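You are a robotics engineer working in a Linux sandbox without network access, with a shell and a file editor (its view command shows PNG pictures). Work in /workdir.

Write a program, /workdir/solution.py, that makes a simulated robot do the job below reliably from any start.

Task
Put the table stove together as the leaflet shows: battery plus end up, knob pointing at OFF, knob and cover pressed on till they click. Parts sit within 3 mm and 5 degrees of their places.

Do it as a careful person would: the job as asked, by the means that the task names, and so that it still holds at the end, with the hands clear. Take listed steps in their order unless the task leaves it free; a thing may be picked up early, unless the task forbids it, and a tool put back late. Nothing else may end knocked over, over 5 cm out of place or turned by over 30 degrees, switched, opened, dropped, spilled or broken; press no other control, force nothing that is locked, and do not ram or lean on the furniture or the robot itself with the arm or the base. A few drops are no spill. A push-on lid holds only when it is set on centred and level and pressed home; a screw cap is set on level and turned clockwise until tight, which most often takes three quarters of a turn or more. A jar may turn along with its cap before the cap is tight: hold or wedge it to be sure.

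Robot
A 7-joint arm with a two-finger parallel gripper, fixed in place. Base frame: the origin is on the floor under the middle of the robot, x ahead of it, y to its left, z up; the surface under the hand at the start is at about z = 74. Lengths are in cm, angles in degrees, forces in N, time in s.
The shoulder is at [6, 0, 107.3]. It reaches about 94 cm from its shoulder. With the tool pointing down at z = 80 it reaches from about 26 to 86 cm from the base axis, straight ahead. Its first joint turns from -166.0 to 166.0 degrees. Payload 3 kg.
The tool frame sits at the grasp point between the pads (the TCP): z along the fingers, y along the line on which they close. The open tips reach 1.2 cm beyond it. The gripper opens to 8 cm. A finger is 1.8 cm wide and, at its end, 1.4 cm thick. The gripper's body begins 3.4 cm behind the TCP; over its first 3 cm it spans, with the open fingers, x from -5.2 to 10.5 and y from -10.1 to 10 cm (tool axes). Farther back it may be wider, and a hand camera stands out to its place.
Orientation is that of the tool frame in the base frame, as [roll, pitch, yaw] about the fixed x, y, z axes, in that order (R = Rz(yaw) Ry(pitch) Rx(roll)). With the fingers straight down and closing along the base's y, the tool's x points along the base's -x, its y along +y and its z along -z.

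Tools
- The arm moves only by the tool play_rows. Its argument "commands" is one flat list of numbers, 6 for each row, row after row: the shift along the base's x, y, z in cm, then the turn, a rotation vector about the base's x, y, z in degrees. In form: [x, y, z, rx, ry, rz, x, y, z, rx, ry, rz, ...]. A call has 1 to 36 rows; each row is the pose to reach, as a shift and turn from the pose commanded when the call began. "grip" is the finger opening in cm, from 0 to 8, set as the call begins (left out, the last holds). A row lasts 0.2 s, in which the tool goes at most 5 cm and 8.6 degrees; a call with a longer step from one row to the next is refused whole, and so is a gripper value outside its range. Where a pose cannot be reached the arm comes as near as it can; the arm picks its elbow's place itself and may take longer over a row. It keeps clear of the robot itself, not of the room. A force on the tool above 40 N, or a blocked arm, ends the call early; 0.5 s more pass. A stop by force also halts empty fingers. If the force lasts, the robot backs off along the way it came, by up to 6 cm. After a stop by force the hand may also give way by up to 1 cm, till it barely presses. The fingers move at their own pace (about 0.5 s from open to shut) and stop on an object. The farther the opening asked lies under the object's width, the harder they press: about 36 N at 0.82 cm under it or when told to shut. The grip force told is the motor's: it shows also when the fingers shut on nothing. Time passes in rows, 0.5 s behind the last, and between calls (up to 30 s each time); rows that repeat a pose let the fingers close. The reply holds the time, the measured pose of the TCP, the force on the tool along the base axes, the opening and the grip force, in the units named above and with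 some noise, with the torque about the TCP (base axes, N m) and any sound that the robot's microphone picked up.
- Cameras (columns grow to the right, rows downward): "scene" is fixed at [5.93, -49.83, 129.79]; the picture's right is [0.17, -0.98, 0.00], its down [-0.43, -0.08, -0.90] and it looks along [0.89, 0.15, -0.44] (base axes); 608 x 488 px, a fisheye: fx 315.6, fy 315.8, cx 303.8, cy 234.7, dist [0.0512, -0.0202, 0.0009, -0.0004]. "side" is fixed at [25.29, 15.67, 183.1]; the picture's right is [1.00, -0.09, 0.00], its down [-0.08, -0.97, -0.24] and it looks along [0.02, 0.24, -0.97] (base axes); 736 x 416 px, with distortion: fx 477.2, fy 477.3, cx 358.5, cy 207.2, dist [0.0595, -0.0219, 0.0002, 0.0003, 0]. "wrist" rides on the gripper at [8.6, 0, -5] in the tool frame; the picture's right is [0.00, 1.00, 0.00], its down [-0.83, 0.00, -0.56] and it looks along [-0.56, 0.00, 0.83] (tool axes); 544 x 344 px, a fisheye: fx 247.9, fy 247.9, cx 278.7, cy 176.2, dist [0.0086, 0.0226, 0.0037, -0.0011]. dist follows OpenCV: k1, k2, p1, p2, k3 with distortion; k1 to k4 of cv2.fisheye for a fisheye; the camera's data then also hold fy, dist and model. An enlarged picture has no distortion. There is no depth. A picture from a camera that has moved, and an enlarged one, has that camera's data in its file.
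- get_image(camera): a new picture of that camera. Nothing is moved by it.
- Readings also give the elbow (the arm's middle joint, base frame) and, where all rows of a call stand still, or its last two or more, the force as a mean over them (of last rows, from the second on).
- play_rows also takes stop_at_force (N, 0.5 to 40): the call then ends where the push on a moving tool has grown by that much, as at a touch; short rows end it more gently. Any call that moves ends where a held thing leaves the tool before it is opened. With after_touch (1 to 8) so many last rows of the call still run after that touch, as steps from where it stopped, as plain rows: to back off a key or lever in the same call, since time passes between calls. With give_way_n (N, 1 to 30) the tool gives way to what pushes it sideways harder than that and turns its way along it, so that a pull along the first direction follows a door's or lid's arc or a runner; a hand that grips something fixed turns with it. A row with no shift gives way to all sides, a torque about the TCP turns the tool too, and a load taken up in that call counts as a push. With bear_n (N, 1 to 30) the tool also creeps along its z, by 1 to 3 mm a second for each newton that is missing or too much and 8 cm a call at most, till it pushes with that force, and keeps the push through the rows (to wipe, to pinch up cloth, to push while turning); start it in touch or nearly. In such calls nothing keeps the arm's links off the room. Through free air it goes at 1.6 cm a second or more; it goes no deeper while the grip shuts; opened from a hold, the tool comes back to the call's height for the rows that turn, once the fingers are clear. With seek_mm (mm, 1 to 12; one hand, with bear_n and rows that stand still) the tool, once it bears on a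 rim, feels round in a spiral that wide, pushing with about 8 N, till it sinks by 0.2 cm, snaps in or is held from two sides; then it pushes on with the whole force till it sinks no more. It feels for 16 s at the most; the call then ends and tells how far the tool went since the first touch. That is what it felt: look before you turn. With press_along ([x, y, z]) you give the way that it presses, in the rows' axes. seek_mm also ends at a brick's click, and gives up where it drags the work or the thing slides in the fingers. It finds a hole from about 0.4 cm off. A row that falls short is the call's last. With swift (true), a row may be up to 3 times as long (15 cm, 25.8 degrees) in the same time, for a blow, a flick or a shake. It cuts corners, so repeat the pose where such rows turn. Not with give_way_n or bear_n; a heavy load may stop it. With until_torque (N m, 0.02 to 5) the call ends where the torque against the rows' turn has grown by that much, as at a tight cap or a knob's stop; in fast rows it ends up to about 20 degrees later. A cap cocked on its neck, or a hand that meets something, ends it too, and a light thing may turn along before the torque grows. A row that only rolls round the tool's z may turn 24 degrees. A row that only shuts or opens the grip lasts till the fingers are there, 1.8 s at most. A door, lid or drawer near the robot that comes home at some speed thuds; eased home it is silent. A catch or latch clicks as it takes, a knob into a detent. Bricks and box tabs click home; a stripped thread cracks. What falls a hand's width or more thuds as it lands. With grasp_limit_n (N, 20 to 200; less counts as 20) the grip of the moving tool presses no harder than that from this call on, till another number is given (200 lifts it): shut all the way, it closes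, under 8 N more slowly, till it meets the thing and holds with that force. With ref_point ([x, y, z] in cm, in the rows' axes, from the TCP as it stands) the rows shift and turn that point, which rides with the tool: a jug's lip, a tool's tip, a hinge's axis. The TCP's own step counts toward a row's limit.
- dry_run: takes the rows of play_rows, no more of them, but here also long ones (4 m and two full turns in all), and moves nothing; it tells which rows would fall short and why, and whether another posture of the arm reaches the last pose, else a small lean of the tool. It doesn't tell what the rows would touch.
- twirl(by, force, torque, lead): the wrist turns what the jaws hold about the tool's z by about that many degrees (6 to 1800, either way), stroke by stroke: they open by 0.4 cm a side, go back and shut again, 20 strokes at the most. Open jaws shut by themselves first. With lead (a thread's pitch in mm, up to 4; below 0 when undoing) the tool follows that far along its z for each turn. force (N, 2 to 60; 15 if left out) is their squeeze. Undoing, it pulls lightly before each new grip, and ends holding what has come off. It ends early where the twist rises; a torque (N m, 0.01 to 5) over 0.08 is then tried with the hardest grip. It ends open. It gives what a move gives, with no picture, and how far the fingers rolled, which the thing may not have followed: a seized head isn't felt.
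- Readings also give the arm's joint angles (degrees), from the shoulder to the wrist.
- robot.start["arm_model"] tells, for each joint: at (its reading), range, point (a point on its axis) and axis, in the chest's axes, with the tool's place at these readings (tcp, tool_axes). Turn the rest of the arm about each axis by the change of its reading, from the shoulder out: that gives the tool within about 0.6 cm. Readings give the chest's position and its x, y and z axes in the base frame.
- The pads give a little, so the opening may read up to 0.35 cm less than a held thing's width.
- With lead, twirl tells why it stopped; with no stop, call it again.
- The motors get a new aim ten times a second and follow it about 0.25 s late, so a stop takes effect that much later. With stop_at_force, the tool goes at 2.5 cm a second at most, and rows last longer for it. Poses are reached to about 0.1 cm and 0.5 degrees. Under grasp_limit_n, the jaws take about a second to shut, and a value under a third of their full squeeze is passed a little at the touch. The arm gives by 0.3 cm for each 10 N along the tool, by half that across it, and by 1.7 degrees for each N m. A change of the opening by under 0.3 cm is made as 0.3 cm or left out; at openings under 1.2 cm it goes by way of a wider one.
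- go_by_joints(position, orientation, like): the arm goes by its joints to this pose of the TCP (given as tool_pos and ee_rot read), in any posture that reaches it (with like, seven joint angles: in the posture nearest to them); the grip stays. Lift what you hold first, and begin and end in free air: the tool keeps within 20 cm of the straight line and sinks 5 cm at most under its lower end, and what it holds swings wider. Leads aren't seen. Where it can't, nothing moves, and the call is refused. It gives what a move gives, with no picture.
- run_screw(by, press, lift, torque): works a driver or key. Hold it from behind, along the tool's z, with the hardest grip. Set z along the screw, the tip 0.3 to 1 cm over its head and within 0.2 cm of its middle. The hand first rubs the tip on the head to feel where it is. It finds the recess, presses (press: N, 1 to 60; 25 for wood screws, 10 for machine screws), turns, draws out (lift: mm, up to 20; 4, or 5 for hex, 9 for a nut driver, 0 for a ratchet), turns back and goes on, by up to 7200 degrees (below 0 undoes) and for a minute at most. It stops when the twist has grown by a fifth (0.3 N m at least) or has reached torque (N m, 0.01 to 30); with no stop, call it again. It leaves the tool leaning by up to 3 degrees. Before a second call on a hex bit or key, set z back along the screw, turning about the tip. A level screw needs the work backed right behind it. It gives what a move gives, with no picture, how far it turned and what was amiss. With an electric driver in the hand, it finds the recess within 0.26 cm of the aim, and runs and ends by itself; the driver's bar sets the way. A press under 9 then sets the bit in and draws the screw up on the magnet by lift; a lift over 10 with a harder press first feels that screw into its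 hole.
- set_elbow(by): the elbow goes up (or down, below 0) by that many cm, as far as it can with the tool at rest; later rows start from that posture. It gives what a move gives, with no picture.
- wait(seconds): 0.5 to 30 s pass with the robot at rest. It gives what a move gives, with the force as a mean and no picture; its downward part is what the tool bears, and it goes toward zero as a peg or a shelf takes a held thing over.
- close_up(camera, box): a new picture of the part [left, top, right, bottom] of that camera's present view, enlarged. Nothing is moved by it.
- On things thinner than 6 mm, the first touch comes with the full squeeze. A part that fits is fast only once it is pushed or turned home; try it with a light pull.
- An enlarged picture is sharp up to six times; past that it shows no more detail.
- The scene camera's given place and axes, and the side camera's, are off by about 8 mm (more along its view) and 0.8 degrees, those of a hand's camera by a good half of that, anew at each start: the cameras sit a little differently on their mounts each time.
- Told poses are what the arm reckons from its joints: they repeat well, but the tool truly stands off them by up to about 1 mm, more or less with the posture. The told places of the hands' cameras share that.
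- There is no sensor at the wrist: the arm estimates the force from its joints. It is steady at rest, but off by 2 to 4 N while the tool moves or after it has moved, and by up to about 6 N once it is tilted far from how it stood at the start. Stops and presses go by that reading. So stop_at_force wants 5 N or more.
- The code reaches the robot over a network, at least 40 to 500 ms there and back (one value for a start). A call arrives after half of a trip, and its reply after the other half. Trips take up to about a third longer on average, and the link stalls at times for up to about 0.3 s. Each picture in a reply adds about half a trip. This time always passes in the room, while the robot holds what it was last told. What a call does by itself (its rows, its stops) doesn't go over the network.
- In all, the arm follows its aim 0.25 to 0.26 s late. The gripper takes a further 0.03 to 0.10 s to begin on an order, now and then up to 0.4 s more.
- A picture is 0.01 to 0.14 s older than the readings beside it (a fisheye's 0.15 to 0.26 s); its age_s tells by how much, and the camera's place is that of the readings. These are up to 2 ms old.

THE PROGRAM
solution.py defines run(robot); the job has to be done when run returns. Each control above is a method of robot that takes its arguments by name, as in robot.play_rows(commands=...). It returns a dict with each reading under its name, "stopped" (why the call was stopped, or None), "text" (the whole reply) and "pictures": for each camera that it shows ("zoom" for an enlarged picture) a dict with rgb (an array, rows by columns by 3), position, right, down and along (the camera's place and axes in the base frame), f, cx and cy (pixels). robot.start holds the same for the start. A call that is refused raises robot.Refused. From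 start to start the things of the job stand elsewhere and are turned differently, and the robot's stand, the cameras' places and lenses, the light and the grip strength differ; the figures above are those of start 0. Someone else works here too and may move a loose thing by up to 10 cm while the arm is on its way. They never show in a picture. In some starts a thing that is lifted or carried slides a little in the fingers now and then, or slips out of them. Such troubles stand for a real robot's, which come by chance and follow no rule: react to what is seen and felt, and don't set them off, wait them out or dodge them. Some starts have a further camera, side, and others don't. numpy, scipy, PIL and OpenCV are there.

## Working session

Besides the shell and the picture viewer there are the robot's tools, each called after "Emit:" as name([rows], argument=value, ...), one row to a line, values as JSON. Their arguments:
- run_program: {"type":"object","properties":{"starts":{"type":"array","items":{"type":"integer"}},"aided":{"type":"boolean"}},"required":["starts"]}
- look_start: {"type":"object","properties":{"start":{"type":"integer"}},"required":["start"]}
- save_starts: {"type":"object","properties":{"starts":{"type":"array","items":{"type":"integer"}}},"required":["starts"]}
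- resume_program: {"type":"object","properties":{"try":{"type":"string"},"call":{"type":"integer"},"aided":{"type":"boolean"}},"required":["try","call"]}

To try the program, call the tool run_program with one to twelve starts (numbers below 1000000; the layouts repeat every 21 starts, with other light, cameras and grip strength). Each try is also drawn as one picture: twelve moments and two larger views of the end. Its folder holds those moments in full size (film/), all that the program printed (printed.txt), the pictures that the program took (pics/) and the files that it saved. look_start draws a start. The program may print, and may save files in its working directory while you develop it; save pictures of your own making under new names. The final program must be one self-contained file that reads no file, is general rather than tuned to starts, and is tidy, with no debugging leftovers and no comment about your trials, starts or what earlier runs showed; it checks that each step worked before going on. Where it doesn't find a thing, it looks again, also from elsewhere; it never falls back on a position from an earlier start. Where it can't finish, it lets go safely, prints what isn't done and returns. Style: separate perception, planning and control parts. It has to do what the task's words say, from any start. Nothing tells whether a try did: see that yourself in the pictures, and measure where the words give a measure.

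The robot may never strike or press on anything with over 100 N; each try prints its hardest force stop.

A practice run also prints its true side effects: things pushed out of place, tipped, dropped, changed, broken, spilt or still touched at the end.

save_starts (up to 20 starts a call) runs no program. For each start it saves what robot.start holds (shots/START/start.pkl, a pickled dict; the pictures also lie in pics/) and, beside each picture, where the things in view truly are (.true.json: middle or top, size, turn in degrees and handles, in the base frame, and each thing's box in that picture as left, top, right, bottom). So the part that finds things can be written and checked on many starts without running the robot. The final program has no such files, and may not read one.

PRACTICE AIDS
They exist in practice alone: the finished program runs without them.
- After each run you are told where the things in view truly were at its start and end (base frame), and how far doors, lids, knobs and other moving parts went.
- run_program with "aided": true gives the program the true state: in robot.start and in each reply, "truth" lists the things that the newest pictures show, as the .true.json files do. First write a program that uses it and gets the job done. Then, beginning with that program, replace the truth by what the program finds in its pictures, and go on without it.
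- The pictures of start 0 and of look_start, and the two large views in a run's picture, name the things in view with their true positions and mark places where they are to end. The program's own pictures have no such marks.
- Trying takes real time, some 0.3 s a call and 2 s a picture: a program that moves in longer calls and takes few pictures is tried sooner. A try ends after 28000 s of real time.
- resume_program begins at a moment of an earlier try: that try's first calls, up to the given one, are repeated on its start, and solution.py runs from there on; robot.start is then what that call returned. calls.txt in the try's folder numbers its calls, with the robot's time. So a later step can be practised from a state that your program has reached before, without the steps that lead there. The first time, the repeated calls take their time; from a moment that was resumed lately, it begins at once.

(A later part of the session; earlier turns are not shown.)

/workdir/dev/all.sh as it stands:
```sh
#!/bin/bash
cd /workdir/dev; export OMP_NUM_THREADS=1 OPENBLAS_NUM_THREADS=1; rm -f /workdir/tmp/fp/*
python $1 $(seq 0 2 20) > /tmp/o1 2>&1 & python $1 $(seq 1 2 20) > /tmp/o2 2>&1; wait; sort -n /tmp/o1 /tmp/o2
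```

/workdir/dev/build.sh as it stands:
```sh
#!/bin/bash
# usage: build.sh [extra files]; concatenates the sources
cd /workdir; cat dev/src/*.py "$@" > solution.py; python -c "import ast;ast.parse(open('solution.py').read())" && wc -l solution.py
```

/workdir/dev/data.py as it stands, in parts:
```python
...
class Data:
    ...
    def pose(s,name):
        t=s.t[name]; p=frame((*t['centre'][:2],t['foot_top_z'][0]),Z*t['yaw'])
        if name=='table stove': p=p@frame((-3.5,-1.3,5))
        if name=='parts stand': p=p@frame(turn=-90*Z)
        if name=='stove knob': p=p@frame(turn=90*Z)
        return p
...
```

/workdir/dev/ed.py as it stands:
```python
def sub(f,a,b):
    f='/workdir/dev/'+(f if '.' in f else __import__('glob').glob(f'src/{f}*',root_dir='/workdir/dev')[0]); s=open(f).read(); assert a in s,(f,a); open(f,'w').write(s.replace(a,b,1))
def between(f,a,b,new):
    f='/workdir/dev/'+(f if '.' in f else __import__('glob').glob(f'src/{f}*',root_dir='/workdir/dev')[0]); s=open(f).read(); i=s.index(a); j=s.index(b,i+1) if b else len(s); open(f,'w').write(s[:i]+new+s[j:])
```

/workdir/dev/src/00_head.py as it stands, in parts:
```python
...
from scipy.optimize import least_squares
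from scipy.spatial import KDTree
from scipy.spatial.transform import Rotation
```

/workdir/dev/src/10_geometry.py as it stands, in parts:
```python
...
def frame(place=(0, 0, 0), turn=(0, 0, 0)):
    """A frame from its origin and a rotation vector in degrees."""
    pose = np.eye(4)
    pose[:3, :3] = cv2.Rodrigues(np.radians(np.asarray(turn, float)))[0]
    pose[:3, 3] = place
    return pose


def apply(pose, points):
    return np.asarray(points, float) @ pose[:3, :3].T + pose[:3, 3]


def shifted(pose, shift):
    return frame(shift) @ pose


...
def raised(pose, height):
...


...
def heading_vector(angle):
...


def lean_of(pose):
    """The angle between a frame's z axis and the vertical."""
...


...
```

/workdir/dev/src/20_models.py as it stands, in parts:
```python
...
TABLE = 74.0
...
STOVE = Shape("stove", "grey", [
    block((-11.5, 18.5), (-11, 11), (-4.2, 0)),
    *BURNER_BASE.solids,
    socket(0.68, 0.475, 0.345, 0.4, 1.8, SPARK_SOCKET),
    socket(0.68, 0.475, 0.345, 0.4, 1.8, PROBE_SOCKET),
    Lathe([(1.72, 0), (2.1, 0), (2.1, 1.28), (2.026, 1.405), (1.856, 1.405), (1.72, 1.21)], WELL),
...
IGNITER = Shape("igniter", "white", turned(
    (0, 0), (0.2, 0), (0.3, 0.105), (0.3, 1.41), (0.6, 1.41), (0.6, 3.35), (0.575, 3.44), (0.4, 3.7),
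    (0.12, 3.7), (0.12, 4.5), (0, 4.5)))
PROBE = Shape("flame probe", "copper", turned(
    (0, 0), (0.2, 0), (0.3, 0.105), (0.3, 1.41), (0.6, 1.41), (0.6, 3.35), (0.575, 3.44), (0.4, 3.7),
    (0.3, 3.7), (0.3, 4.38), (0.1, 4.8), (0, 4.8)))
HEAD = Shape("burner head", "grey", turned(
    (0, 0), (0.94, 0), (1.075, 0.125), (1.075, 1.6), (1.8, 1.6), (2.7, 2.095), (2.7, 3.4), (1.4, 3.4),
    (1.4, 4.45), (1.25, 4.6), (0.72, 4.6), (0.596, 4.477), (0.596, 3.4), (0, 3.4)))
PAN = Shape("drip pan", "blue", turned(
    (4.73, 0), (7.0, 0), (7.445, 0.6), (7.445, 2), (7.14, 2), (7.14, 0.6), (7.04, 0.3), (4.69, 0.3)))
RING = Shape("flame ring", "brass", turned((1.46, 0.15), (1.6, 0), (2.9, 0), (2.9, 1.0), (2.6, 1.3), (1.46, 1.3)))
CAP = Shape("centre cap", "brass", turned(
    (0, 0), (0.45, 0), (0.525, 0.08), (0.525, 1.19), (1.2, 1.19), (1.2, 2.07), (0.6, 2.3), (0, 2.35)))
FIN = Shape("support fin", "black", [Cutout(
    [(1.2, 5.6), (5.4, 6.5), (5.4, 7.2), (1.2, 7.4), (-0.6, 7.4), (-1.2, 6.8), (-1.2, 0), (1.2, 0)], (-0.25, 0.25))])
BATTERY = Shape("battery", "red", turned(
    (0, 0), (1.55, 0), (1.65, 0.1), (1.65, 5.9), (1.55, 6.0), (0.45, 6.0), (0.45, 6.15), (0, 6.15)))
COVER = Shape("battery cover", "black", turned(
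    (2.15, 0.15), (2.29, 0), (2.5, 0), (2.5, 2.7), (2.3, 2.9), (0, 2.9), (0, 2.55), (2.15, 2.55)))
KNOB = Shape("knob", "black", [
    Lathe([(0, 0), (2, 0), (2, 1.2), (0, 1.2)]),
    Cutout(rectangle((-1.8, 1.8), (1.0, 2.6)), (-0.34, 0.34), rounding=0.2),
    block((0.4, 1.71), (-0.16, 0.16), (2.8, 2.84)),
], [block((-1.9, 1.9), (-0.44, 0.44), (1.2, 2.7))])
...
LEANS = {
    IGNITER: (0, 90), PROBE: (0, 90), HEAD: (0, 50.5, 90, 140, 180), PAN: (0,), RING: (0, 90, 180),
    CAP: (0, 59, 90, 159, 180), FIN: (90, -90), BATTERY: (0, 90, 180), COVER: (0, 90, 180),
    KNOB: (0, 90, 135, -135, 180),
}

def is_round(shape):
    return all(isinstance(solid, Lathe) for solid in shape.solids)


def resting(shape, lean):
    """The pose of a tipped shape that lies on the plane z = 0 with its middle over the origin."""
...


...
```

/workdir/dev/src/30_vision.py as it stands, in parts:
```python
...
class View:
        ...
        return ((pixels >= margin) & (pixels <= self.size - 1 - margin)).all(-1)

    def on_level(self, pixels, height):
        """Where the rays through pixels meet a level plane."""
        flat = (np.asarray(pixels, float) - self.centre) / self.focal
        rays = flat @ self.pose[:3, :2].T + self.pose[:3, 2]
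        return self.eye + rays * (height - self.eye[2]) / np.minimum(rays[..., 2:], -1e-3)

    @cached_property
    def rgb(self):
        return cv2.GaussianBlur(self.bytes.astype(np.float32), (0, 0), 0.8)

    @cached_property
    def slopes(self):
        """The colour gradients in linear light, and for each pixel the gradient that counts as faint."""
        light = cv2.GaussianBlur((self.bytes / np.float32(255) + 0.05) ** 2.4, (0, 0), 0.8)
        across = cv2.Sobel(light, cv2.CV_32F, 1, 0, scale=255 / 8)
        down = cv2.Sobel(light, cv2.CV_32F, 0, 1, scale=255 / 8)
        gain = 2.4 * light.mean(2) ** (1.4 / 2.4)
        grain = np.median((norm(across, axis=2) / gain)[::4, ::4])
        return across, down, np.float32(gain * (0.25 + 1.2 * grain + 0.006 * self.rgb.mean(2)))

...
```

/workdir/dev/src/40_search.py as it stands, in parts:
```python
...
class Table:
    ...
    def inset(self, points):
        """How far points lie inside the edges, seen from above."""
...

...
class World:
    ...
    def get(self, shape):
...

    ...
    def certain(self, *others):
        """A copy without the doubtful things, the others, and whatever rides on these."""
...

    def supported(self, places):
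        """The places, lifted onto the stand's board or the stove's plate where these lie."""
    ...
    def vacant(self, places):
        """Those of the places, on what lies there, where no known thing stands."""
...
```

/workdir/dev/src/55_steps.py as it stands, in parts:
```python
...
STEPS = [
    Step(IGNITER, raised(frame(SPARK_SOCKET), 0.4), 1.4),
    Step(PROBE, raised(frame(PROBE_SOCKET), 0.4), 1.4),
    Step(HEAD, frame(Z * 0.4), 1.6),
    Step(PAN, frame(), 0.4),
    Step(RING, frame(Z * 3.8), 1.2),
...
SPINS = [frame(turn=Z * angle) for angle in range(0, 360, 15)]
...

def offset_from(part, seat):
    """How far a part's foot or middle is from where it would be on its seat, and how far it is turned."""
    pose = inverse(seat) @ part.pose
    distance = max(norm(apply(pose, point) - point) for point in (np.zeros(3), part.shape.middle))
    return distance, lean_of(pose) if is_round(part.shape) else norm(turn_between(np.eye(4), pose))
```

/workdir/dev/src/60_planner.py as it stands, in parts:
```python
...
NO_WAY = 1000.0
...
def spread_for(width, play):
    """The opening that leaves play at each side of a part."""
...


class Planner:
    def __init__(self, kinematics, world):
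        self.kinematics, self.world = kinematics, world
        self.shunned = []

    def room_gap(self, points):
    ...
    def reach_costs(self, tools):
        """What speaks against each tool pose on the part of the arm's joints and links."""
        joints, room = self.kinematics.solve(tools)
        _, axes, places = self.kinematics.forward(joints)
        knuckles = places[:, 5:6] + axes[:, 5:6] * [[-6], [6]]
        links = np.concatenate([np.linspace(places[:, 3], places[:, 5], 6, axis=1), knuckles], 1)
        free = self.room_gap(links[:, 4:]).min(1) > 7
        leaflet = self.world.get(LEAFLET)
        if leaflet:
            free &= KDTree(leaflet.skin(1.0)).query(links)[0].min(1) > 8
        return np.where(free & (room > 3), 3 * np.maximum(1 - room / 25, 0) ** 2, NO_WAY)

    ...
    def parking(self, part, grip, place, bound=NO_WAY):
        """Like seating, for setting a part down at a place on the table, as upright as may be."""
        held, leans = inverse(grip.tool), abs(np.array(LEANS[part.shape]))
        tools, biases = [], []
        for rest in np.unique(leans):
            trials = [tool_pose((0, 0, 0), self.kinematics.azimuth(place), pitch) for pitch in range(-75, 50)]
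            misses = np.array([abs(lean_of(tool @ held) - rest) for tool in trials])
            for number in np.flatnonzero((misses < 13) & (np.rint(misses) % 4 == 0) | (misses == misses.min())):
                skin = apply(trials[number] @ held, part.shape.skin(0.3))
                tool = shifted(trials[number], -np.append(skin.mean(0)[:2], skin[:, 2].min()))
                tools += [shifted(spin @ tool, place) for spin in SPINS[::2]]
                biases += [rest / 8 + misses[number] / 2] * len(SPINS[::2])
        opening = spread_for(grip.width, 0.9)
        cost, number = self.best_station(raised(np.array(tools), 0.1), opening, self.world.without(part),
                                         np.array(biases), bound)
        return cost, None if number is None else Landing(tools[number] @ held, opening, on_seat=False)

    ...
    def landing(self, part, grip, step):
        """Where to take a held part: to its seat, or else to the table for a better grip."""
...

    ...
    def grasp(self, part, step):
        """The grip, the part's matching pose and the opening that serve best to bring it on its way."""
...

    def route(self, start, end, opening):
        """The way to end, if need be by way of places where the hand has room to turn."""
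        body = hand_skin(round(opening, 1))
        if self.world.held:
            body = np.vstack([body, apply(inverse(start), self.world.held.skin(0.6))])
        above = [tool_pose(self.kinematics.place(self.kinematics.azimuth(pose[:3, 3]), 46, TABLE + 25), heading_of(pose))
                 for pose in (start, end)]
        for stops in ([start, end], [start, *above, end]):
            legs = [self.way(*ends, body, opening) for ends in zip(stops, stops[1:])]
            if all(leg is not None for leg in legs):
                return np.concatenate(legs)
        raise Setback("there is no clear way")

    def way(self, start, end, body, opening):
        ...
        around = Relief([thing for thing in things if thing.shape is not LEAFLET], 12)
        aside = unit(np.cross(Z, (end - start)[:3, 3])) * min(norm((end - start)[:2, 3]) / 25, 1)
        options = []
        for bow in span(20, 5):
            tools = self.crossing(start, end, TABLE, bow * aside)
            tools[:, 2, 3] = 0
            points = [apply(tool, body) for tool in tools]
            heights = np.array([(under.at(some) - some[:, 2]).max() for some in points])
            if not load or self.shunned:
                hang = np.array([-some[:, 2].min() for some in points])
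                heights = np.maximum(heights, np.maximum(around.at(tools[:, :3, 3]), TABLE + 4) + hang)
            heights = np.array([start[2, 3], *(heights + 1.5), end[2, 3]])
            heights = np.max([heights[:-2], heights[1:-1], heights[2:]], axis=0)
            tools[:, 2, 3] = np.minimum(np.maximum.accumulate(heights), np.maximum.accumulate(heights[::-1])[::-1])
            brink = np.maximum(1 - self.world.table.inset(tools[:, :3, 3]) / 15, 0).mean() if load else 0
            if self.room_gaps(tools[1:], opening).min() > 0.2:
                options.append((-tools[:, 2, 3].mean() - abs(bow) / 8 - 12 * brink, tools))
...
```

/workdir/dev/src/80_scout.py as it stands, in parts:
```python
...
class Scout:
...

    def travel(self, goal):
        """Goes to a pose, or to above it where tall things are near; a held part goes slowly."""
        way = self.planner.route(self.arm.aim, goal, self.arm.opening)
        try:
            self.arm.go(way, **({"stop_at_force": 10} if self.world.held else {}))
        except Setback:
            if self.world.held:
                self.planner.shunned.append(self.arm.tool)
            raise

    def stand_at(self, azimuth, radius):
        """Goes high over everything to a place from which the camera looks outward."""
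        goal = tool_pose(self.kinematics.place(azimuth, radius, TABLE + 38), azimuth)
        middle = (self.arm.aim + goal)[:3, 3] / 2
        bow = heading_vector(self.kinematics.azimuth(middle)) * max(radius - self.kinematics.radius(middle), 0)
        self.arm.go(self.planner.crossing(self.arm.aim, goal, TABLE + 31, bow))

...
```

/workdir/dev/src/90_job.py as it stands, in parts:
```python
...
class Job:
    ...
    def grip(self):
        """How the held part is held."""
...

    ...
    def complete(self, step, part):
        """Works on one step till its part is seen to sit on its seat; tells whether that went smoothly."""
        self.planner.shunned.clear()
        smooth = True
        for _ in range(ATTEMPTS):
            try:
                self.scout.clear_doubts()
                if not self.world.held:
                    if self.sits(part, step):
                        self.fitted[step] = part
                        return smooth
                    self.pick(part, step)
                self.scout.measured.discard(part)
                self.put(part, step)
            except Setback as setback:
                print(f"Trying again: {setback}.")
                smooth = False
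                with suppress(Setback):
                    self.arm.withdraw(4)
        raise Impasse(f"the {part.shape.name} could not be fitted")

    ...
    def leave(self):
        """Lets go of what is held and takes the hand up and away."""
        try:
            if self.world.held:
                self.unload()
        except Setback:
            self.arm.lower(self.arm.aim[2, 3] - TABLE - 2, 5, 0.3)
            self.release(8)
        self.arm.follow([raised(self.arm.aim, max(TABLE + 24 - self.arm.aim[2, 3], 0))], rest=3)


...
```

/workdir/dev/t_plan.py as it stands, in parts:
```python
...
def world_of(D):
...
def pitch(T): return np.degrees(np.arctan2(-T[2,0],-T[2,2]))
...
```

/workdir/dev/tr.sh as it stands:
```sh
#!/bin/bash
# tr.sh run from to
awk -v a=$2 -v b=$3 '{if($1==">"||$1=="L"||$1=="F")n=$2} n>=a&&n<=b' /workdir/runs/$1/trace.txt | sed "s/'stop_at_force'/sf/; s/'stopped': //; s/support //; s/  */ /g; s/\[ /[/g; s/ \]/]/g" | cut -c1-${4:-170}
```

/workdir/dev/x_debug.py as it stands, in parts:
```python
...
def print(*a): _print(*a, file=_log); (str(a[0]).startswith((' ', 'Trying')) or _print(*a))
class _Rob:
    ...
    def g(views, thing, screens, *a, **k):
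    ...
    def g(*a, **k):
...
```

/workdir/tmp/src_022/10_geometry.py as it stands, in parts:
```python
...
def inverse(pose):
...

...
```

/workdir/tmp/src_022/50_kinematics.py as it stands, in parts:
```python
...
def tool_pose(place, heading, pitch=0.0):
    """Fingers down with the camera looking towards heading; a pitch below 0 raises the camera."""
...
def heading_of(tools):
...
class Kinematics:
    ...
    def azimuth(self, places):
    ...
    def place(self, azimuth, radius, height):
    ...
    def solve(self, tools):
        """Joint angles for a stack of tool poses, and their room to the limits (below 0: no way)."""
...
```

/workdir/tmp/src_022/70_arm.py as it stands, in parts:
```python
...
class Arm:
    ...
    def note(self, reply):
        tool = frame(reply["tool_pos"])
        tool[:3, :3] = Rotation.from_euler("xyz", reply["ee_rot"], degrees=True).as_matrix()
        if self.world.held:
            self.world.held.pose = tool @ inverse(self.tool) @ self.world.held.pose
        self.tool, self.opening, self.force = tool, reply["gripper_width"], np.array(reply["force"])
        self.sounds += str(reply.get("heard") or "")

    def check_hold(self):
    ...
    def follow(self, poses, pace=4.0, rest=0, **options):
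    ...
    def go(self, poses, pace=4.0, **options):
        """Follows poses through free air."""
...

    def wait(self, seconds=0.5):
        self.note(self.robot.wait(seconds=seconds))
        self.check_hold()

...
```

```bash
cd /workdir/dev && ./tr.sh 024_start14 925 1010 150 | grep -v '^ L' | cut -c1-140 | sed -E 's/F \[[^]]*\] //'
```

```text
 > 927 t=2460 n=22 {sf: 5} [16.33 60.14 80.28] w 3.94 31.8 J [26 51 45 119 -71 11 12]
 > 928 t=2466 n=19 {sf: 5} [16.33 60.17 76.66] w 3.94 32.0 J [31 54 39 116 -76 8 16]
 > 929 t=2467 n=2 [16.33 60.17 76.66] w 3.94 31.9 J [31 54 39 116 -76 8 16]
 > 930 t=2469 n=4 {'grip': 5.84} [16.33 60.09 76.57] w 5.86 0.2 J [30 54 40 116 -77 8 16]
 > 931 t=2472 n=11 [16.32 60.09 84.57] w 5.86 0.2 J [21 47 52 122 -65 15 8]
 > 932 t=2475 n=5 [16.32 60.09 84.57] w 5.86 0.0 J [21 47 52 122 -65 15 8]
 > 933 t=2477 n=4 {'grip': 8} [16.32 60.09 84.57] w 7.99 0.0 J [21 47 52 122 -65 15 8]
 > 934 t=2481 n=13 [15.64 55.76 94.94] w 7.99 0.0 J [23 33 63 112 -31 66 21]
 > 937 t=2489 n=22 [20.57 60.27 94.99] w 7.99 0.0 J [19 44 71 108 -58 68 -67]
 F 941 knob 2s 0.71 [15.3 63.2 75.4] 131; 0.65 [15.5 63.2 75.3] 135; 0.62 [15. 62.7 75.5] 146; 0.61 [15.6 63.2 75.3] 135; {'name': 'stove kn
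 > 942 t=2502 n=22 [15.35 64.06 85.] w 7.99 0.0 J [41 53 51 93 -43 67 24]
 > 943 t=2504 n=2 [15.36 64.05 84.99] w 7.99 0.0 J [41 53 51 93 -43 67 24]
 > 946 t=2512 n=21 [15.89 63.13 85.] w 7.99 0.0 J [42 40 40 107 -22 41 110]
 F 948 knob 1s 0.71 [15.3 63.2 75.4] 131; 0.71 [15.3 63.2 75.4] 131; 0.71 [15.3 63.2 75.4] 131; 0.71 [15.3 63.2 75.4] 131; {'name': 'stove k
 G knob cost 0.6 w 4.0 open 5.8 roll -23 pitch -15 (4.8s)
 > 949 t=2526 n=22 [15.41 62.77 84.46] w 7.99 0.1 J [43 54 52 92 -47 74 4]
 > 950 t=2528 n=3 [15.41 62.77 84.45] w 7.99 0.0 J [43 54 52 92 -46 74 4]
 > 951 t=2530 n=4 {'grip': 5.8} [15.41 62.77 84.45] w 5.81 0.1 J [43 54 52 92 -46 74 4]
 > 956 t=2541 n=20 {sf: 8} [15.4 62.8 76.5] w 5.81 0.1 J [46 62 47 89 -52 69 5]
 > 959 t=2546 n=4 {'grip': 0} [15.4 62.8 76.5] w 3.94 32.0 J [46 62 47 89 -52 69 5]
 > 960 t=2548 n=7 [15.37 62.83 78.27] w 3.94 31.4 J [45 60 48 90 -50 70 5]
 > 963 t=2553 n=13 {sf: 10} [16.03 61.11 78.28] w 0.0 24.5 {'row 7: the held thing left the tool; the commanded pose is now 
Trying again: the knob slipped out of the fingers.
 > 964 t=2556 n=7 [15.99 61.09 82.25] w 0.0 24.8 J [26 51 54 114 -60 36 7]
 > 965 t=2558 n=5 [15.99 61.09 82.25] w 0.0 24.8 J [26 51 54 114 -60 36 7]
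 > 966 t=2560 n=4 {'grip': 8} [15.99 61.09 82.25] w 7.99 0.1 J [26 51 54 114 -60 36 7]
 > 967 t=2564 n=13 [16.32 55.62 94.96] w 7.99 0.0 J [21 34 66 112 -33 68 22]
 > 972 t=2575 n=22 [12.78 61.2 94.98] w 7.99 0.1 J [36 27 49 113 -14 47 111]
 F 974 knob 2s 0.69 [15. 64. 75.4] 131; 0.69 [15. 64. 75.4] 131; 0.62 [15.4 63.9 75.3] 135; 0.61 [15.4 63.9 75.3] 135; {'name': 'stove knob'
 > 975 t=2586 n=22 [15.12 64.95 84.9] w 7.99 0.1 J [45 52 47 90 -39 66 21]
 > 976 t=2588 n=2 [15.19 64.95 84.94] w 7.99 0.1 J [45 52 47 90 -39 66 22]
 > 979 t=2596 n=21 [15.67 63.94 84.93] w 7.99 0.1 J [46 40 36 106 -19 41 108]
 F 981 knob 2s 0.71 [15.1 64. 75.4] 131; 0.71 [15.1 64. 75.4] 131; 0.71 [15.1 64. 75.4] 131; 0.71 [15.1 64. 75.4] 131; {'name': 'stove knob'
 G knob cost 0.6 w 4.0 open 5.8 roll -24 pitch -15 (4.9s)
 > 982 t=2610 n=22 [15.13 63.63 84.52] w 7.99 0.0 J [46 53 49 90 -45 73 2]
 > 983 t=2612 n=3 [15.12 63.62 84.51] w 7.99 0.0 J [46 53 49 90 -45 73 2]
 > 984 t=2614 n=4 {'grip': 5.8} [15.12 63.63 84.51] w 5.81 0.1 J [46 53 49 89 -45 74 2]
 > 989 t=2624 n=20 {sf: 8} [15.13 63.62 76.58] w 5.81 0.0 J [48 61 45 87 -49 69 4]
 > 994 t=2632 n=4 {'grip': 0} [15.11 63.61 76.5] w 3.94 31.7 J [48 61 45 87 -49 68 4]
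 > 995 t=2635 n=7 [15.15 63.6 78.29] w 3.94 32.4 J [48 59 46 88 -48 69 3]
 > 998 t=2644 n=13 {sf: 10} [16.19 60.13 84.56] w 3.94 31.9 J [21 47 52 122 -66 15 8]
 > 1001 t=2652 n=22 {sf: 5} [16.26 60.17 80.22] w 3.94 31.6 J [26 51 46 119 -73 12 13]
 > 1002 t=2657 n=19 {sf: 5} [16.23 60.18 76.62] w 3.94 32.0 J [30 55 40 116 -78 9 17]
 > 1003 t=2658 n=2 [16.23 60.18 76.62] w 3.94 31.8 J [30 55 40 116 -78 9 17]
 > 1004 t=2660 n=4 {'grip': 5.84} [16.25 60.17 76.53] w 5.86 0.0 J [30 55 40 116 -78 9 17]
 > 1005 t=2664 n=11 [16.22 60.1 84.46] w 5.86 0.0 J [21 47 52 122 -66 15 8]
Not finished: the knob could not be fitted. Not fitted: knob.
 > 1006 t=2666 n=7 [16.22 60.11 98.03] w 5.86 0.0 J [3 42 77 126 -50 29 -2]
 > 1007 t=2672 n=20 [32.89 29.65 112.02] w 5.86 0.1 J [-69 48 130 137 -36 81 32]
VERDICT ['knob 47.12 131']
real 2907s cpu 386s
```

```bash
cd /workdir/dev && cat > x_exp.py <<'E'

def run(robot):
    np.set_printoptions(precision=1, suppress=True, linewidth=200)
    def show(tag, r): print(tag, r['t'], np.array(r['tool_pos']), np.array(r['ee_rot']), np.round(r['joint angles']), r['elbow'], r['stopped'], r['gripper_width'])
    show('start', robot.start)
    for _ in range(2):
        r = robot.set_elbow(by=30); show('elbow', r)
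    print(r['text'][-400:])
    r = robot.play_rows(commands=[0, 0, 0, 0, 0, 0] * 2); show('still', r)
    r = robot.play_rows(commands=sum([[0, 0, 4 * k, 0, 0, 0] for k in (1, 2, 3, 4, 5, 5, 5)], [])); show('up', r)
    r = robot.set_elbow(by=30); show('elbow', r)
    az = np.degrees(np.arctan2(r['tool_pos'][1], r['tool_pos'][0] - 6))
    try:
        r = robot.go_by_joints(position=r['tool_pos'], orientation=r['ee_rot'], like=[az, 0, 0, 130, 0, 40, r['joint angles'][6]]); show('joints', r); print(r['text'][-400:])
    except robot.Refused as e: print(e)
E
./build.sh dev/x_exp.py
```

```text
2175 solution.py
```

Emit:
resume_program(try="024_start14", call=937)

```text
start 14: the program ran to its end; ended at 2500 s after 6 calls; force stops 0; side effects: none; picture: runs/025_start14/film.png
truly, at the start (base frame, cm): table stove middle [43.9, 41.7, 77.5], turned -43.0 degrees; igniter middle [68.7, 13.6, 77.2], turned 72.0 degrees; flame probe middle [56.5, 11.8, 76.4], turned 96.0 degrees; burner head middle [13.3, 80.2, 76.3], turned 123.0 degrees; flame ring middle [11.1, 59.3, 74.7], turned 142.0 degrees; centre cap middle [68.4, 36.7, 75.2], turned -30.0 degrees; drip pan middle [27.7, 69.5, 75.0], turned -155.0 degrees; support fin middle [64.2, 26.9, 78.7], turned 49.0 degrees; support fin middle [68.0, 23.6, 78.7], turned 49.0 degrees; support fin middle [71.8, 20.4, 78.7], turned 49.0 degrees; support fin middle [75.6, 17.1, 78.7], turned 49.0 degrees; battery middle [18.7, 46.8, 77.1], turned -14.0 degrees; battery cover middle [62.6, 6.8, 75.4], turned -77.0 degrees; stove knob middle [48.9, 13.8, 75.4], turned -144.0 degrees
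truly, at the end (base frame, cm): table stove middle [43.9, 41.7, 77.5], turned -43.0 degrees; igniter middle [41.4, 46.7, 81.6], turned 89.0 degrees; flame probe middle [44.0, 44.4, 81.8], turned 67.0 degrees; burner head middle [40.5, 43.2, 81.7], turned 80.0 degrees; flame ring middle [40.5, 43.2, 83.4], turned 114.0 degrees; centre cap middle [40.5, 43.2, 84.1], turned 2.0 degrees; drip pan middle [40.5, 43.1, 80.0], turned 177.0 degrees; support fin middle [47.9, 43.3, 82.7], turned 2.0 degrees; support fin middle [40.2, 50.6, 82.7], turned 92.0 degrees; support fin middle [33.0, 42.8, 82.7], turned -178.0 degrees; support fin middle [40.7, 35.7, 82.7], turned -88.0 degrees; battery middle [55.1, 37.3, 78.3], turned -27.0 degrees; battery cover middle [55.2, 37.3, 80.5], turned -15.0 degrees; stove knob middle [15.3, 63.1, 75.4], turned 105.0 degrees
start 2489.0 [20.6 60.3 95. ] [179.9 -10.    0.2] [ 19.  44.  71. 108. -58.  68. -67.] [26.18, 15.19, 127.9] None 7.99
elbow 2491.6 [20.6 60.3 95. ] [179.9  -9.9   0.6] [ 69.  20.  10. 112. -18.  48. -90.] [11.22, 17.61, 134.28] None 7.99
elbow 2492.9 [20.6 60.3 95. ] [179.9  -9.9   0.6] [ 69.  20.  10. 112. -18.  48. -90.] [11.22, 17.61, 134.28] None 7.99
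.9
tool_pos: [20.56, 60.27, 94.99]
ee_rot: [179.9, -9.9, 0.6]
force: [-0.9, -1.2, 2.3]
wrist_torque: [0.0, -0.21, 0.02]
gripper_width: 7.99
grip_force: 0.0
joint angles: [68.9, 19.6, 10.1, 111.7, -17.7, 48.3, -90.4]
elbow: [11.22, 17.61, 134.28]
out of reach, approached as far as the arm can: row 1
chest position: [0.01, 0.01, 107.29]
chest axes: [[1.0, 0.0, 0.0], [0.0, 1.0, 0.0], [0.0, 0.0, 1.0]]
still 2494.3 [20.6 60.3 95. ] [179.9  -9.9   0.6] [ 69.  20.  10. 112. -18.  48. -90.] [11.22, 17.61, 134.28] None 7.99
up 2496.7 [ 20.6  60.2 115. ] [179.9  -9.9   0.6] [ 67.  10.  14.  96. -13.  74. -97.] [9.4, 12.8, 137.11] None 7.99
elbow 2497.9 [ 20.6  60.3 115. ] [179.9  -9.9   0.6] [ 67.  10.  14.  96. -13.  74. -97.] [9.4, 12.8, 137.11] None 7.99
joints 2499.3 [ 20.6  60.2 115. ] [179.9  -9.9   0.6] [ 73.   9.   7.  96. -11.  74. -98.] [8.9, 12.9, 137.2] None 7.99
t: 2499.3
tool_pos: [20.56, 60.25, 114.99]
ee_rot: [179.9, -9.9, 0.6]
force: [-1.6, -1.7, -0.2]
wrist_torque: [-0.07, -0.27, -0.06]
gripper_width: 7.99
grip_force: 0.1
joint angles: [73.1, 9.3, 6.7, 95.8, -11.3, 73.5, -97.8]
elbow: [8.9, 12.9, 137.2]
chest position: [0.01, 0.01, 107.29]
chest axes: [[1.0, 0.0, 0.0], [0.0, 1.0, 0.0], [0.0, 0.0, 1.0]]
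```

Emit:
resume_program(try="024_start18", call=487)

```text
start 18: the program ran to its end; ended at 1026 s after 6 calls; force stops 0; side effects: stove knob is still touched; picture: runs/026_start18/film.png
truly, at the start (base frame, cm): table stove middle [27.7, 44.1, 77.5], turned 134.0 degrees; igniter middle [46.2, 50.5, 76.2], turned -178.0 degrees; flame probe middle [56.6, 8.7, 76.4], turned 96.0 degrees; burner head middle [5.8, 55.9, 76.3], turned -26.0 degrees; flame ring middle [0.6, 67.2, 74.7], turned -79.0 degrees; centre cap middle [39.0, 29.0, 75.2], turned 3.0 degrees; drip pan middle [18.6, 78.4, 75.0], turned -32.0 degrees; support fin middle [50.6, 36.4, 78.7], turned 46.0 degrees; support fin middle [54.2, 33.0, 78.7], turned 46.0 degrees; support fin middle [57.8, 29.5, 78.7], turned 46.0 degrees; support fin middle [61.4, 26.1, 78.7], turned 46.0 degrees; battery middle [-6.5, 62.4, 77.1], turned 90.0 degrees; battery cover middle [43.3, 14.8, 75.4], turned -19.0 degrees; stove knob middle [37.1, 22.5, 75.4], turned -151.0 degrees
truly, at the end (base frame, cm): table stove middle [27.7, 44.1, 77.5], turned 134.0 degrees; igniter middle [29.9, 39.0, 81.6], turned -134.0 degrees; flame probe middle [27.5, 41.5, 81.8], turned -130.0 degrees; burner head middle [31.1, 42.6, 81.7], turned -71.0 degrees; flame ring middle [31.0, 42.6, 83.4], turned -80.0 degrees; centre cap middle [31.1, 42.6, 84.0], turned -72.0 degrees; drip pan middle [31.1, 42.6, 80.0], turned -108.0 degrees; support fin middle [23.6, 42.6, 82.7], turned 179.0 degrees; support fin middle [30.9, 35.1, 82.7], turned -90.0 degrees; support fin middle [38.5, 42.4, 82.7], turned 0.0 degrees; support fin middle [31.1, 50.1, 82.7], turned 89.0 degrees; battery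 middle [16.6, 49.0, 78.3], turned 59.0 degrees; battery cover middle [16.6, 49.0, 80.5], turned 26.0 degrees; stove knob middle [37.1, 22.5, 97.3], turned -151.0 degrees; parts stand middle [54.1, 29.3, 75.2], turned -44.0 degrees
start 1018.7 [37.1 22.6 77.4] [179.9 -20.1  89. ] [ 159.  -30. -126.  159.   40.  -10.   78.] [27.1, -0.9, 132.2] None 3.92
elbow 1019.6 [37.1 22.6 77.4] [179.9 -20.1  89. ] [ 159.  -30. -126.  159.   40.  -10.   78.] [27.1, -0.9, 132.2] None 3.92
elbow 1020.6 [37.1 22.6 77.4] [179.9 -20.1  89. ] [ 159.  -30. -126.  159.   40.  -10.   78.] [27.1, -0.9, 132.2] None 3.92
6
tool_pos: [37.1, 22.62, 77.44]
ee_rot: [179.9, -20.1, 89.0]
force: [1.5, 0.3, 2.3]
wrist_torque: [-0.02, 0.11, 0.01]
gripper_width: 3.92
grip_force: 32.3
joint angles: [159.1, -30.0, -126.1, 158.6, 39.8, -9.6, 78.0]
elbow: [27.1, -0.9, 132.2]
out of reach, approached as far as the arm can: row 1
chest position: [-0.01, -0.0, 107.31]
chest axes: [[1.0, 0.0, 0.0], [0.0, 1.0, 0.0], [0.0, 0.0, 1.0]]
still 1021.7 [37.1 22.6 77.4] [179.9 -20.1  89. ] [ 159.  -30. -126.  159.   40.  -10.   78.] [27.1, -0.9, 132.2] None 3.92
up 1024.5 [37.1 22.6 97.5] [179.8 -20.1  88.8] [ 162.   36. -129.  158.   61.   53.   79.] [-5.79, 10.69, 135.79] None 3.92
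elbow 1025.5 [37.1 22.6 97.5] [179.8 -20.1  88.8] [ 162.   36. -129.  158.   61.   53.   79.] [-5.79, 10.69, 135.79] None 3.92
it found no way there; nothing moved
```

```bash
cd /workdir/dev && cat > x_exp.py <<'E'

def run(robot):
    np.set_printoptions(precision=1, suppress=True, linewidth=200)
    def show(tag, r): print(tag, r['t'], np.array(r['tool_pos']), np.array(r['ee_rot']), np.round(r['joint angles']), r['elbow'], r['stopped'], r['gripper_width'])
    r = robot.play_rows(commands=sum([[0, 0, 4 * k, 0, 0, 0] for k in (1, 2, 3, 4, 5, 5, 5)], [])); show('up', r)
    az = np.degrees(np.arctan2(r['tool_pos'][1], r['tool_pos'][0] - 6))
    for radius, h, roll in ((46, 104, 79), (52, 104, 79), (52, 104, 0), (55, 115, 0)):
        T = tool_pose(heading_vector(az) * radius + (6, 0, h), az - roll)
        try:
            r = robot.go_by_joints(position=T[:3, 3].tolist(), orientation=Rotation.from_matrix(T[:3, :3]).as_euler('xyz', degrees=True).tolist(), like=[az, 0, 0, 130, 0, 50, roll]); show(f'joints {radius} {roll}', r); break
        except robot.Refused as e: print(e)
E
./build.sh dev/x_exp.py
```

```text
2171 solution.py
```

Emit:
resume_program(try="024_start18", call=487)

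```text
start 18: the program ran to its end; ended at 1027 s after 2 calls; force stops 0; side effects: stove knob is still touched; picture: runs/027_start18/film.png
truly, at the start (base frame, cm): table stove middle [27.7, 44.1, 77.5], turned 134.0 degrees; igniter middle [46.2, 50.5, 76.2], turned -178.0 degrees; flame probe middle [56.6, 8.7, 76.4], turned 96.0 degrees; burner head middle [5.8, 55.9, 76.3], turned -26.0 degrees; flame ring middle [0.6, 67.2, 74.7], turned -79.0 degrees; centre cap middle [39.0, 29.0, 75.2], turned 3.0 degrees; drip pan middle [18.6, 78.4, 75.0], turned -32.0 degrees; support fin middle [50.6, 36.4, 78.7], turned 46.0 degrees; support fin middle [54.2, 33.0, 78.7], turned 46.0 degrees; support fin middle [57.8, 29.5, 78.7], turned 46.0 degrees; support fin middle [61.4, 26.1, 78.7], turned 46.0 degrees; battery middle [-6.5, 62.4, 77.1], turned 90.0 degrees; battery cover middle [43.3, 14.8, 75.4], turned -19.0 degrees; stove knob middle [37.1, 22.5, 75.4], turned -151.0 degrees
truly, at the end (base frame, cm): table stove middle [27.7, 44.1, 77.5], turned 134.0 degrees; igniter middle [29.9, 39.0, 81.6], turned -134.0 degrees; flame probe middle [27.5, 41.5, 81.8], turned -130.0 degrees; burner head middle [31.1, 42.6, 81.7], turned -71.0 degrees; flame ring middle [31.0, 42.6, 83.4], turned -80.0 degrees; centre cap middle [31.1, 42.6, 84.0], turned -72.0 degrees; drip pan middle [31.1, 42.6, 80.0], turned -108.0 degrees; support fin middle [23.6, 42.6, 82.7], turned 179.0 degrees; support fin middle [30.9, 35.1, 82.7], turned -90.0 degrees; support fin middle [38.5, 42.4, 82.7], turned 0.0 degrees; support fin middle [31.1, 50.1, 82.7], turned 89.0 degrees; battery cover middle [16.6, 49.0, 80.5], turned 26.0 degrees; stove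 knob middle [43.3, 26.9, 103.8], turned -104.0 degrees; parts stand middle [54.1, 29.3, 75.2], turned -44.0 degrees; leaflet middle [52.4, 63.9, 87.3], turned -50.0 degrees
up 1021.4 [37.1 22.6 97.5] [179.9 -19.9  88.9] [ 162.   36. -129.  158.   61.   53.   79.] [-5.8, 10.6, 135.8] None 3.92
joints 46 79 1026.5 [ 43.2  27.  104. ] [-179.9   -0.1  137.1] [ 35. -13.   1. 138.   0.  55.  79.] [6.81, 0.69, 139.9] None 3.92
```

```bash
cd /workdir/dev && cat > t.py <<'E'
from ed import *
sub('70','''        self.sounds += str(reply.get("heard") or "")
''','''        self.swivel = abs(reply["joint angles"][2])
        self.sounds += str(reply.get("heard") or "")
''')
sub('70','''    def wait(self, seconds=0.5):''','''    def rise_to(self, height):
        self.follow([raised(self.aim, max(height - self.aim[2, 3], 0))], rest=3)

    def raise_elbow(self):
        self.note(self.robot.set_elbow(by=30))
        self.check_hold()

    def change_posture(self, pose, joints):
        """Goes by the joints to a pose in free air, in the posture nearest to the given one."""
        angles = Rotation.from_matrix(pose[:3, :3]).as_euler("xyz", degrees=True)
        with suppress(self.robot.Refused):
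            self.note(self.robot.go_by_joints(
                position=pose[:3, 3].tolist(), orientation=angles.tolist(), like=joints.tolist()))
        self.aim = self.tool
        self.check_hold()

    def wait(self, seconds=0.5):''')
sub('90','''        self.arm.follow([raised(self.arm.aim, max(TABLE + 24 - self.arm.aim[2, 3], 0))], rest=3)''','''        self.arm.rise_to(TABLE + 24)''')
between('80','    def travel(self, goal):','    def stand_at(','''    def mind_posture(self):
        """Brings an elbow that has swung aside back up, and unwinds an arm that has wound itself up."""
        arm = self.arm
        if arm.swivel > 35:
            arm.raise_elbow()
        if arm.swivel > 70:
            arm.rise_to(TABLE + 30)
            goal = self.planner.hub(arm.tool, TABLE + 34)
            arm.change_posture(goal, self.kinematics.solve([goal])[0][0])

    def travel(self, goal):
        """Goes to a pose, or to above it where tall things are near; a held part goes slowly."""
        self.mind_posture()
        way = self.planner.route(self.arm.aim, goal, self.arm.opening)
        try:
            self.arm.go(way, **({"stop_at_force": 10} if self.world.held else {}))
        except Setback:
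            self.planner.wary |= bool(self.world.held)
            raise

''')
sub('60','''        self.shunned = []
''','''        self.forget_setbacks()

    def forget_setbacks(self):
        """Tool poses that have failed are shunned, and a bump makes the planner wary, till a step is done."""
        self.shunned, self.wary = [], False
''')
sub('60','if not load or self.shunned:','if not load or self.wary:')
sub('90','self.planner.shunned.clear()','self.planner.forget_setbacks()')
sub('60','''        return np.where(free & (room > 3), 3 * np.maximum(1 - room / 25, 0) ** 2, NO_WAY)''','''        folded = np.maximum(joints[:, 3] - 144, 0) / 8
        return np.where(free & (room > 3), 3 * np.maximum(1 - room / 25, 0) ** 2 + folded ** 2, NO_WAY)''')
sub('60','''    def route(self, start, end, opening):''','''    def hub(self, pose, height):
        """A tool pose between the robot and the given one, where the hand has room to turn."""
        return tool_pose(self.kinematics.place(self.kinematics.azimuth(pose[:3, 3]), 46, height), heading_of(pose))

    def route(self, start, end, opening):''')
between('60','        above = [tool_pose(self.kinematics.place(','            legs =','''        for stops in ([start, end], [start, self.hub(start, TABLE + 25), self.hub(end, TABLE + 25), end]):
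''')
between('60','        held, leans = inverse(grip.tool)','        opening = spread_for(grip.width, 0.9)','''        held, pitches, tools, biases = inverse(grip.tool), np.arange(-180, 180), [], []
        trials = np.array([tool_pose((0, 0, 0), self.kinematics.azimuth(place), pitch) for pitch in pitches])
        for number in np.flatnonzero((pitches > -80) & (pitches < 55) & (pitches % 3 == 0)):
            lean, fall = tumble(part.shape, trials @ held, number)
            skin = apply(trials[number] @ held, part.shape.skin(0.3))
            tool = shifted(trials[number], -np.append(skin.mean(0)[:2], skin[:, 2].min()))
            tools += [shifted(spin @ tool, place) for spin in SPINS[::2]]
            biases += [lean / 6 + 3 * fall] * len(SPINS[::2])
''')
sub('55','''def offset_from(''','''def tumble(shape, poses, number):
    """How a part may tumble when it is let go on the table in one of a full circle of poses, a degree apart.

    Returns the largest lean at which it may come to rest, and how far its weight may sink.
    """
    skin, poses = shape.skin(0.3), np.roll(poses, 180 - number, 0)
    heights = (poses[:, 2, :3] @ (skin.mean(0) - shape.hull).T).max(1)
    level = heights[174:187].max()
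    valleys = np.cumsum(heights > level)
    within = valleys == valleys[180]
    rests = within & (heights <= np.minimum(level, np.minimum(np.roll(heights, 1), np.roll(heights, -1))))
    return max(map(lean_of, poses[rests])), heights[180] - heights[rests].min()


def offset_from(''')
sub('10','''    @cached_property
    def middle(self):''','''    @cached_property
    def hull(self):
        return self.skin(0.3)[ConvexHull(self.skin(0.3)).vertices]

    @cached_property
    def middle(self):''')
sub('00','import KDTree','import ConvexHull, KDTree')
sub('20','KNOB: (0, 90, 135, -135, 180)','KNOB: (0, 131, -131, 180)')
E
python t.py; cat > t.py <<'E'
from data import *
for s in LEANS:
    for ax in ([X] if is_round(s) else [X,Y]):
        poses=np.array([frame(turn=ax*a) for a in range(-180,180)]); sk=s.skin(.3)
        h=(poses[:,2,:3]@(sk.mean(0)-s.hull).T).max(1)
        mn=np.flatnonzero(h<=np.minimum(np.roll(h,1),np.roll(h,-1))); mx=np.flatnonzero(h>=np.maximum(np.roll(h,1),np.roll(h,-1)))
        print(s.name,sk.mean(0).round(2),len(s.hull),'rests',[(int(i-180),round(float(h[i]),2)) for i in mn if i>=180 or i==0 or not is_round(s)],'tops',[(int(i-180),round(float(h[i]),2)) for i in mx if i>=180])
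E
python t.py
```

```text
igniter [-0.    0.    2.45] 54 rests [(-180, 2.05), (0, 2.45), (90, 0.6)] tops [(4, 2.46), (177, 2.05)]
flame probe [-0.    0.    2.59] 60 rests [(-180, 2.21), (0, 2.59), (90, 0.6)] tops [(4, 2.59), (178, 2.22)]
burner head [-0.    0.    2.66] 178 rests [(-180, 1.94), (0, 2.66), (50, 2.45), (90, 2.7), (141, 2.29)] tops [(19, 2.82), (78, 2.76), (105, 2.8), (147, 2.3)]
drip pan [-0.    0.    0.68] 750 rests [(-180, 1.32), (0, 0.68), (90, 7.44)] tops [(89, 7.44), (100, 7.56)]
flame ring [-0.    0.    0.65] 228 rests [(-180, 0.65), (0, 0.65), (90, 2.9)] tops [(77, 2.97), (97, 2.92)]
centre cap [-0.    0.    1.39] 118 rests [(-180, 0.95), (0, 1.39), (58, 1.12), (90, 1.2)] tops [(18, 1.46), (81, 1.22), (120, 1.38)]
support fin [0.99 0.03 4.56] 14 rests [(-180, 2.84), (-90, 0.22), (0, 4.56), (90, 0.28)] tops [(3, 4.57), (174, 2.85)]
support fin [0.99 0.03 4.56] 14 rests [(-180, 2.84), (-90, 2.19), (0, 4.56), (57, 2.66)] tops [(3, 4.57), (121, 5.14)]
battery [-0.    0.    3.09] 140 rests [(-180, 3.06), (0, 3.09), (90, 1.64)] tops [(27, 3.46), (152, 3.3)]
battery cover [-0.    0.    1.69] 152 rests [(-180, 1.21), (0, 1.69), (90, 2.5)] tops [(56, 3.02), (112, 2.7)]
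knob [-0.02  0.02  1.57] 88 rests [(-180, 1.27), (-136, 1.11), (0, 1.57), (136, 1.14)] tops [(52, 2.56), (172, 1.28)]
knob [-0.02  0.02  1.57] 88 rests [(-177, 1.25), (-94, 1.95), (0, 1.57), (94, 2.0)] tops [(52, 2.56), (120, 2.23)]
```

```bash
cd /workdir/dev && cat > t.py <<'E'
from ed import *
sub('20','''

def is_round(shape):''','''
# Where the weight of each part acts.
WEIGHTS = {
    IGNITER: Z * 2.3, PROBE: Z * 2.4, HEAD: Z * 2.55, PAN: Z * 0.6, RING: Z * 0.63,
    CAP: Z * 1.5, FIN: X * 0.7 + Z * 4.3, BATTERY: Z * 3.0, COVER: Z * 1.75, KNOB: Z * 1.35,
}


def is_round(shape):''')
sub('55','''    skin, poses = shape.skin(0.3), np.roll(poses, 180 - number, 0)
    heights = (poses[:, 2, :3] @ (skin.mean(0) - shape.hull).T).max(1)
    level = heights[174:187].max()''','''    poses = np.roll(poses, 180 - number, 0)
    heights = (poses[:, 2, :3] @ (WEIGHTS[shape] - shape.hull).T).max(1)
    level = heights[175:186].max()''')
sub('60','''            skin = apply(trials[number] @ held, part.shape.skin(0.3))
            tool = shifted(trials[number], -np.append(skin.mean(0)[:2], skin[:, 2].min()))''','''            hull = apply(trials[number] @ held, part.shape.hull)
            tool = shifted(trials[number], -np.append(hull.mean(0)[:2], hull[:, 2].min()))''')
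E
python t.py; cat > t_flip.py <<'E'
from t_plan import *
def rest_after(part,tool):
    ax=tool[:3,1]; poses=np.array([frame(turn=ax*a)@part.pose for a in range(-180,180)]); h=(poses[:,2,:3]@(WEIGHTS[part.shape]-part.shape.hull).T).max(1); i=180
    while True:
        j=min((i-1)%360,(i+1)%360,key=lambda k:h[k])
        if h[j]>=h[i]: break
        i=j
    p=poses[i]; p=shifted(p,part.middle-apply(p,part.shape.middle)); return raised(p,TABLE-apply(p,part.shape.hull)[:,2].min())
def scene(i,rng,k=None):
    D=Data(i); W,P=world_of(D); used=[]; k=rng.choice([0,1,2,4,5,6,7,8,9,10,11,12]) if k is None else k
    for st in STEPS[:k+1]:
        part=next(t for t in W.things if t.shape is st.shape and t not in used); used.append(part); home=part.pose; part.pose=W.get(STOVE).pose@st.seat
    O=W.certain(part); tree=KDTree(np.vstack([t.skin(.45) for t in O.things])); end=part.pose[:3,3]
    while True:
        s=rng.random(); at=home[:3,3]*s+end*(1-s)+rng.normal(0,3,3); lean=rng.choice([l for l in LEANS[part.shape] if l or part.shape in (RING,COVER,KNOB)])
        part.pose=shifted(frame(turn=Z*rng.uniform(0,360))@resting(part.shape,lean),O.supported([at])[0]); sk=part.skin(.3); lo=sk[:,2].min()
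        if W.table.inset(at)>3 and tree.query(sk[sk[:,2]>lo+.4])[0].min()>.3 and np.ptp(O.supported(sk)[:,2])<.1 and len(O.vacant([at])): return W,P,part,st
if __name__=='__main__':
  for i in map(int,sys.argv[1:]):
   for seed in range(4):
    W,P,part,st=scene(i,np.random.default_rng(i*100+seed)); t0=time.time(); o=f'{i:2d} {seed} {part.shape.name.split()[-1]} z{part.skin(1.)[:,2].min()-TABLE:.0f} r{P.kinematics.radius(part.middle):.0f}'
    for n in range(5):
        o+=f' {lean_of(part.pose):.0f}'
        try: g,part.pose,op=P.grasp(part,st)
        except Setback as e: o+=' !!ROOM'; break
        T=part.pose@g.approach; L=P.landing(part,g,st); o+=f'({pitch(T):.0f}>{pitch(L.pose@g.tool):.0f} w{g.width}{"s" if g.shallow else ""})'
        try: W.held=part; part.pose=raised(part.pose,1.8); P.route(raised(T,1.8),raised(L.pose@g.tool,st.depth+1.8 if L.on_seat else 8),g.width)
        except Setback: o+=' !!WAY'; break
        W.held=None
        if L.on_seat: o+=f' ok{L.short or ""}'; break
        part.pose=L.pose; part.pose=rest_after(part,L.pose@g.tool)
    else: o+=' !!LOOP'
    print(o,f'{time.time()-t0:.0f}s',flush=True)
E
time ./all.sh t_flip.py
```

```text
Still running in the background as job /tmp/bash_jobs.1000/f61f6241279b (pid 5258).
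```

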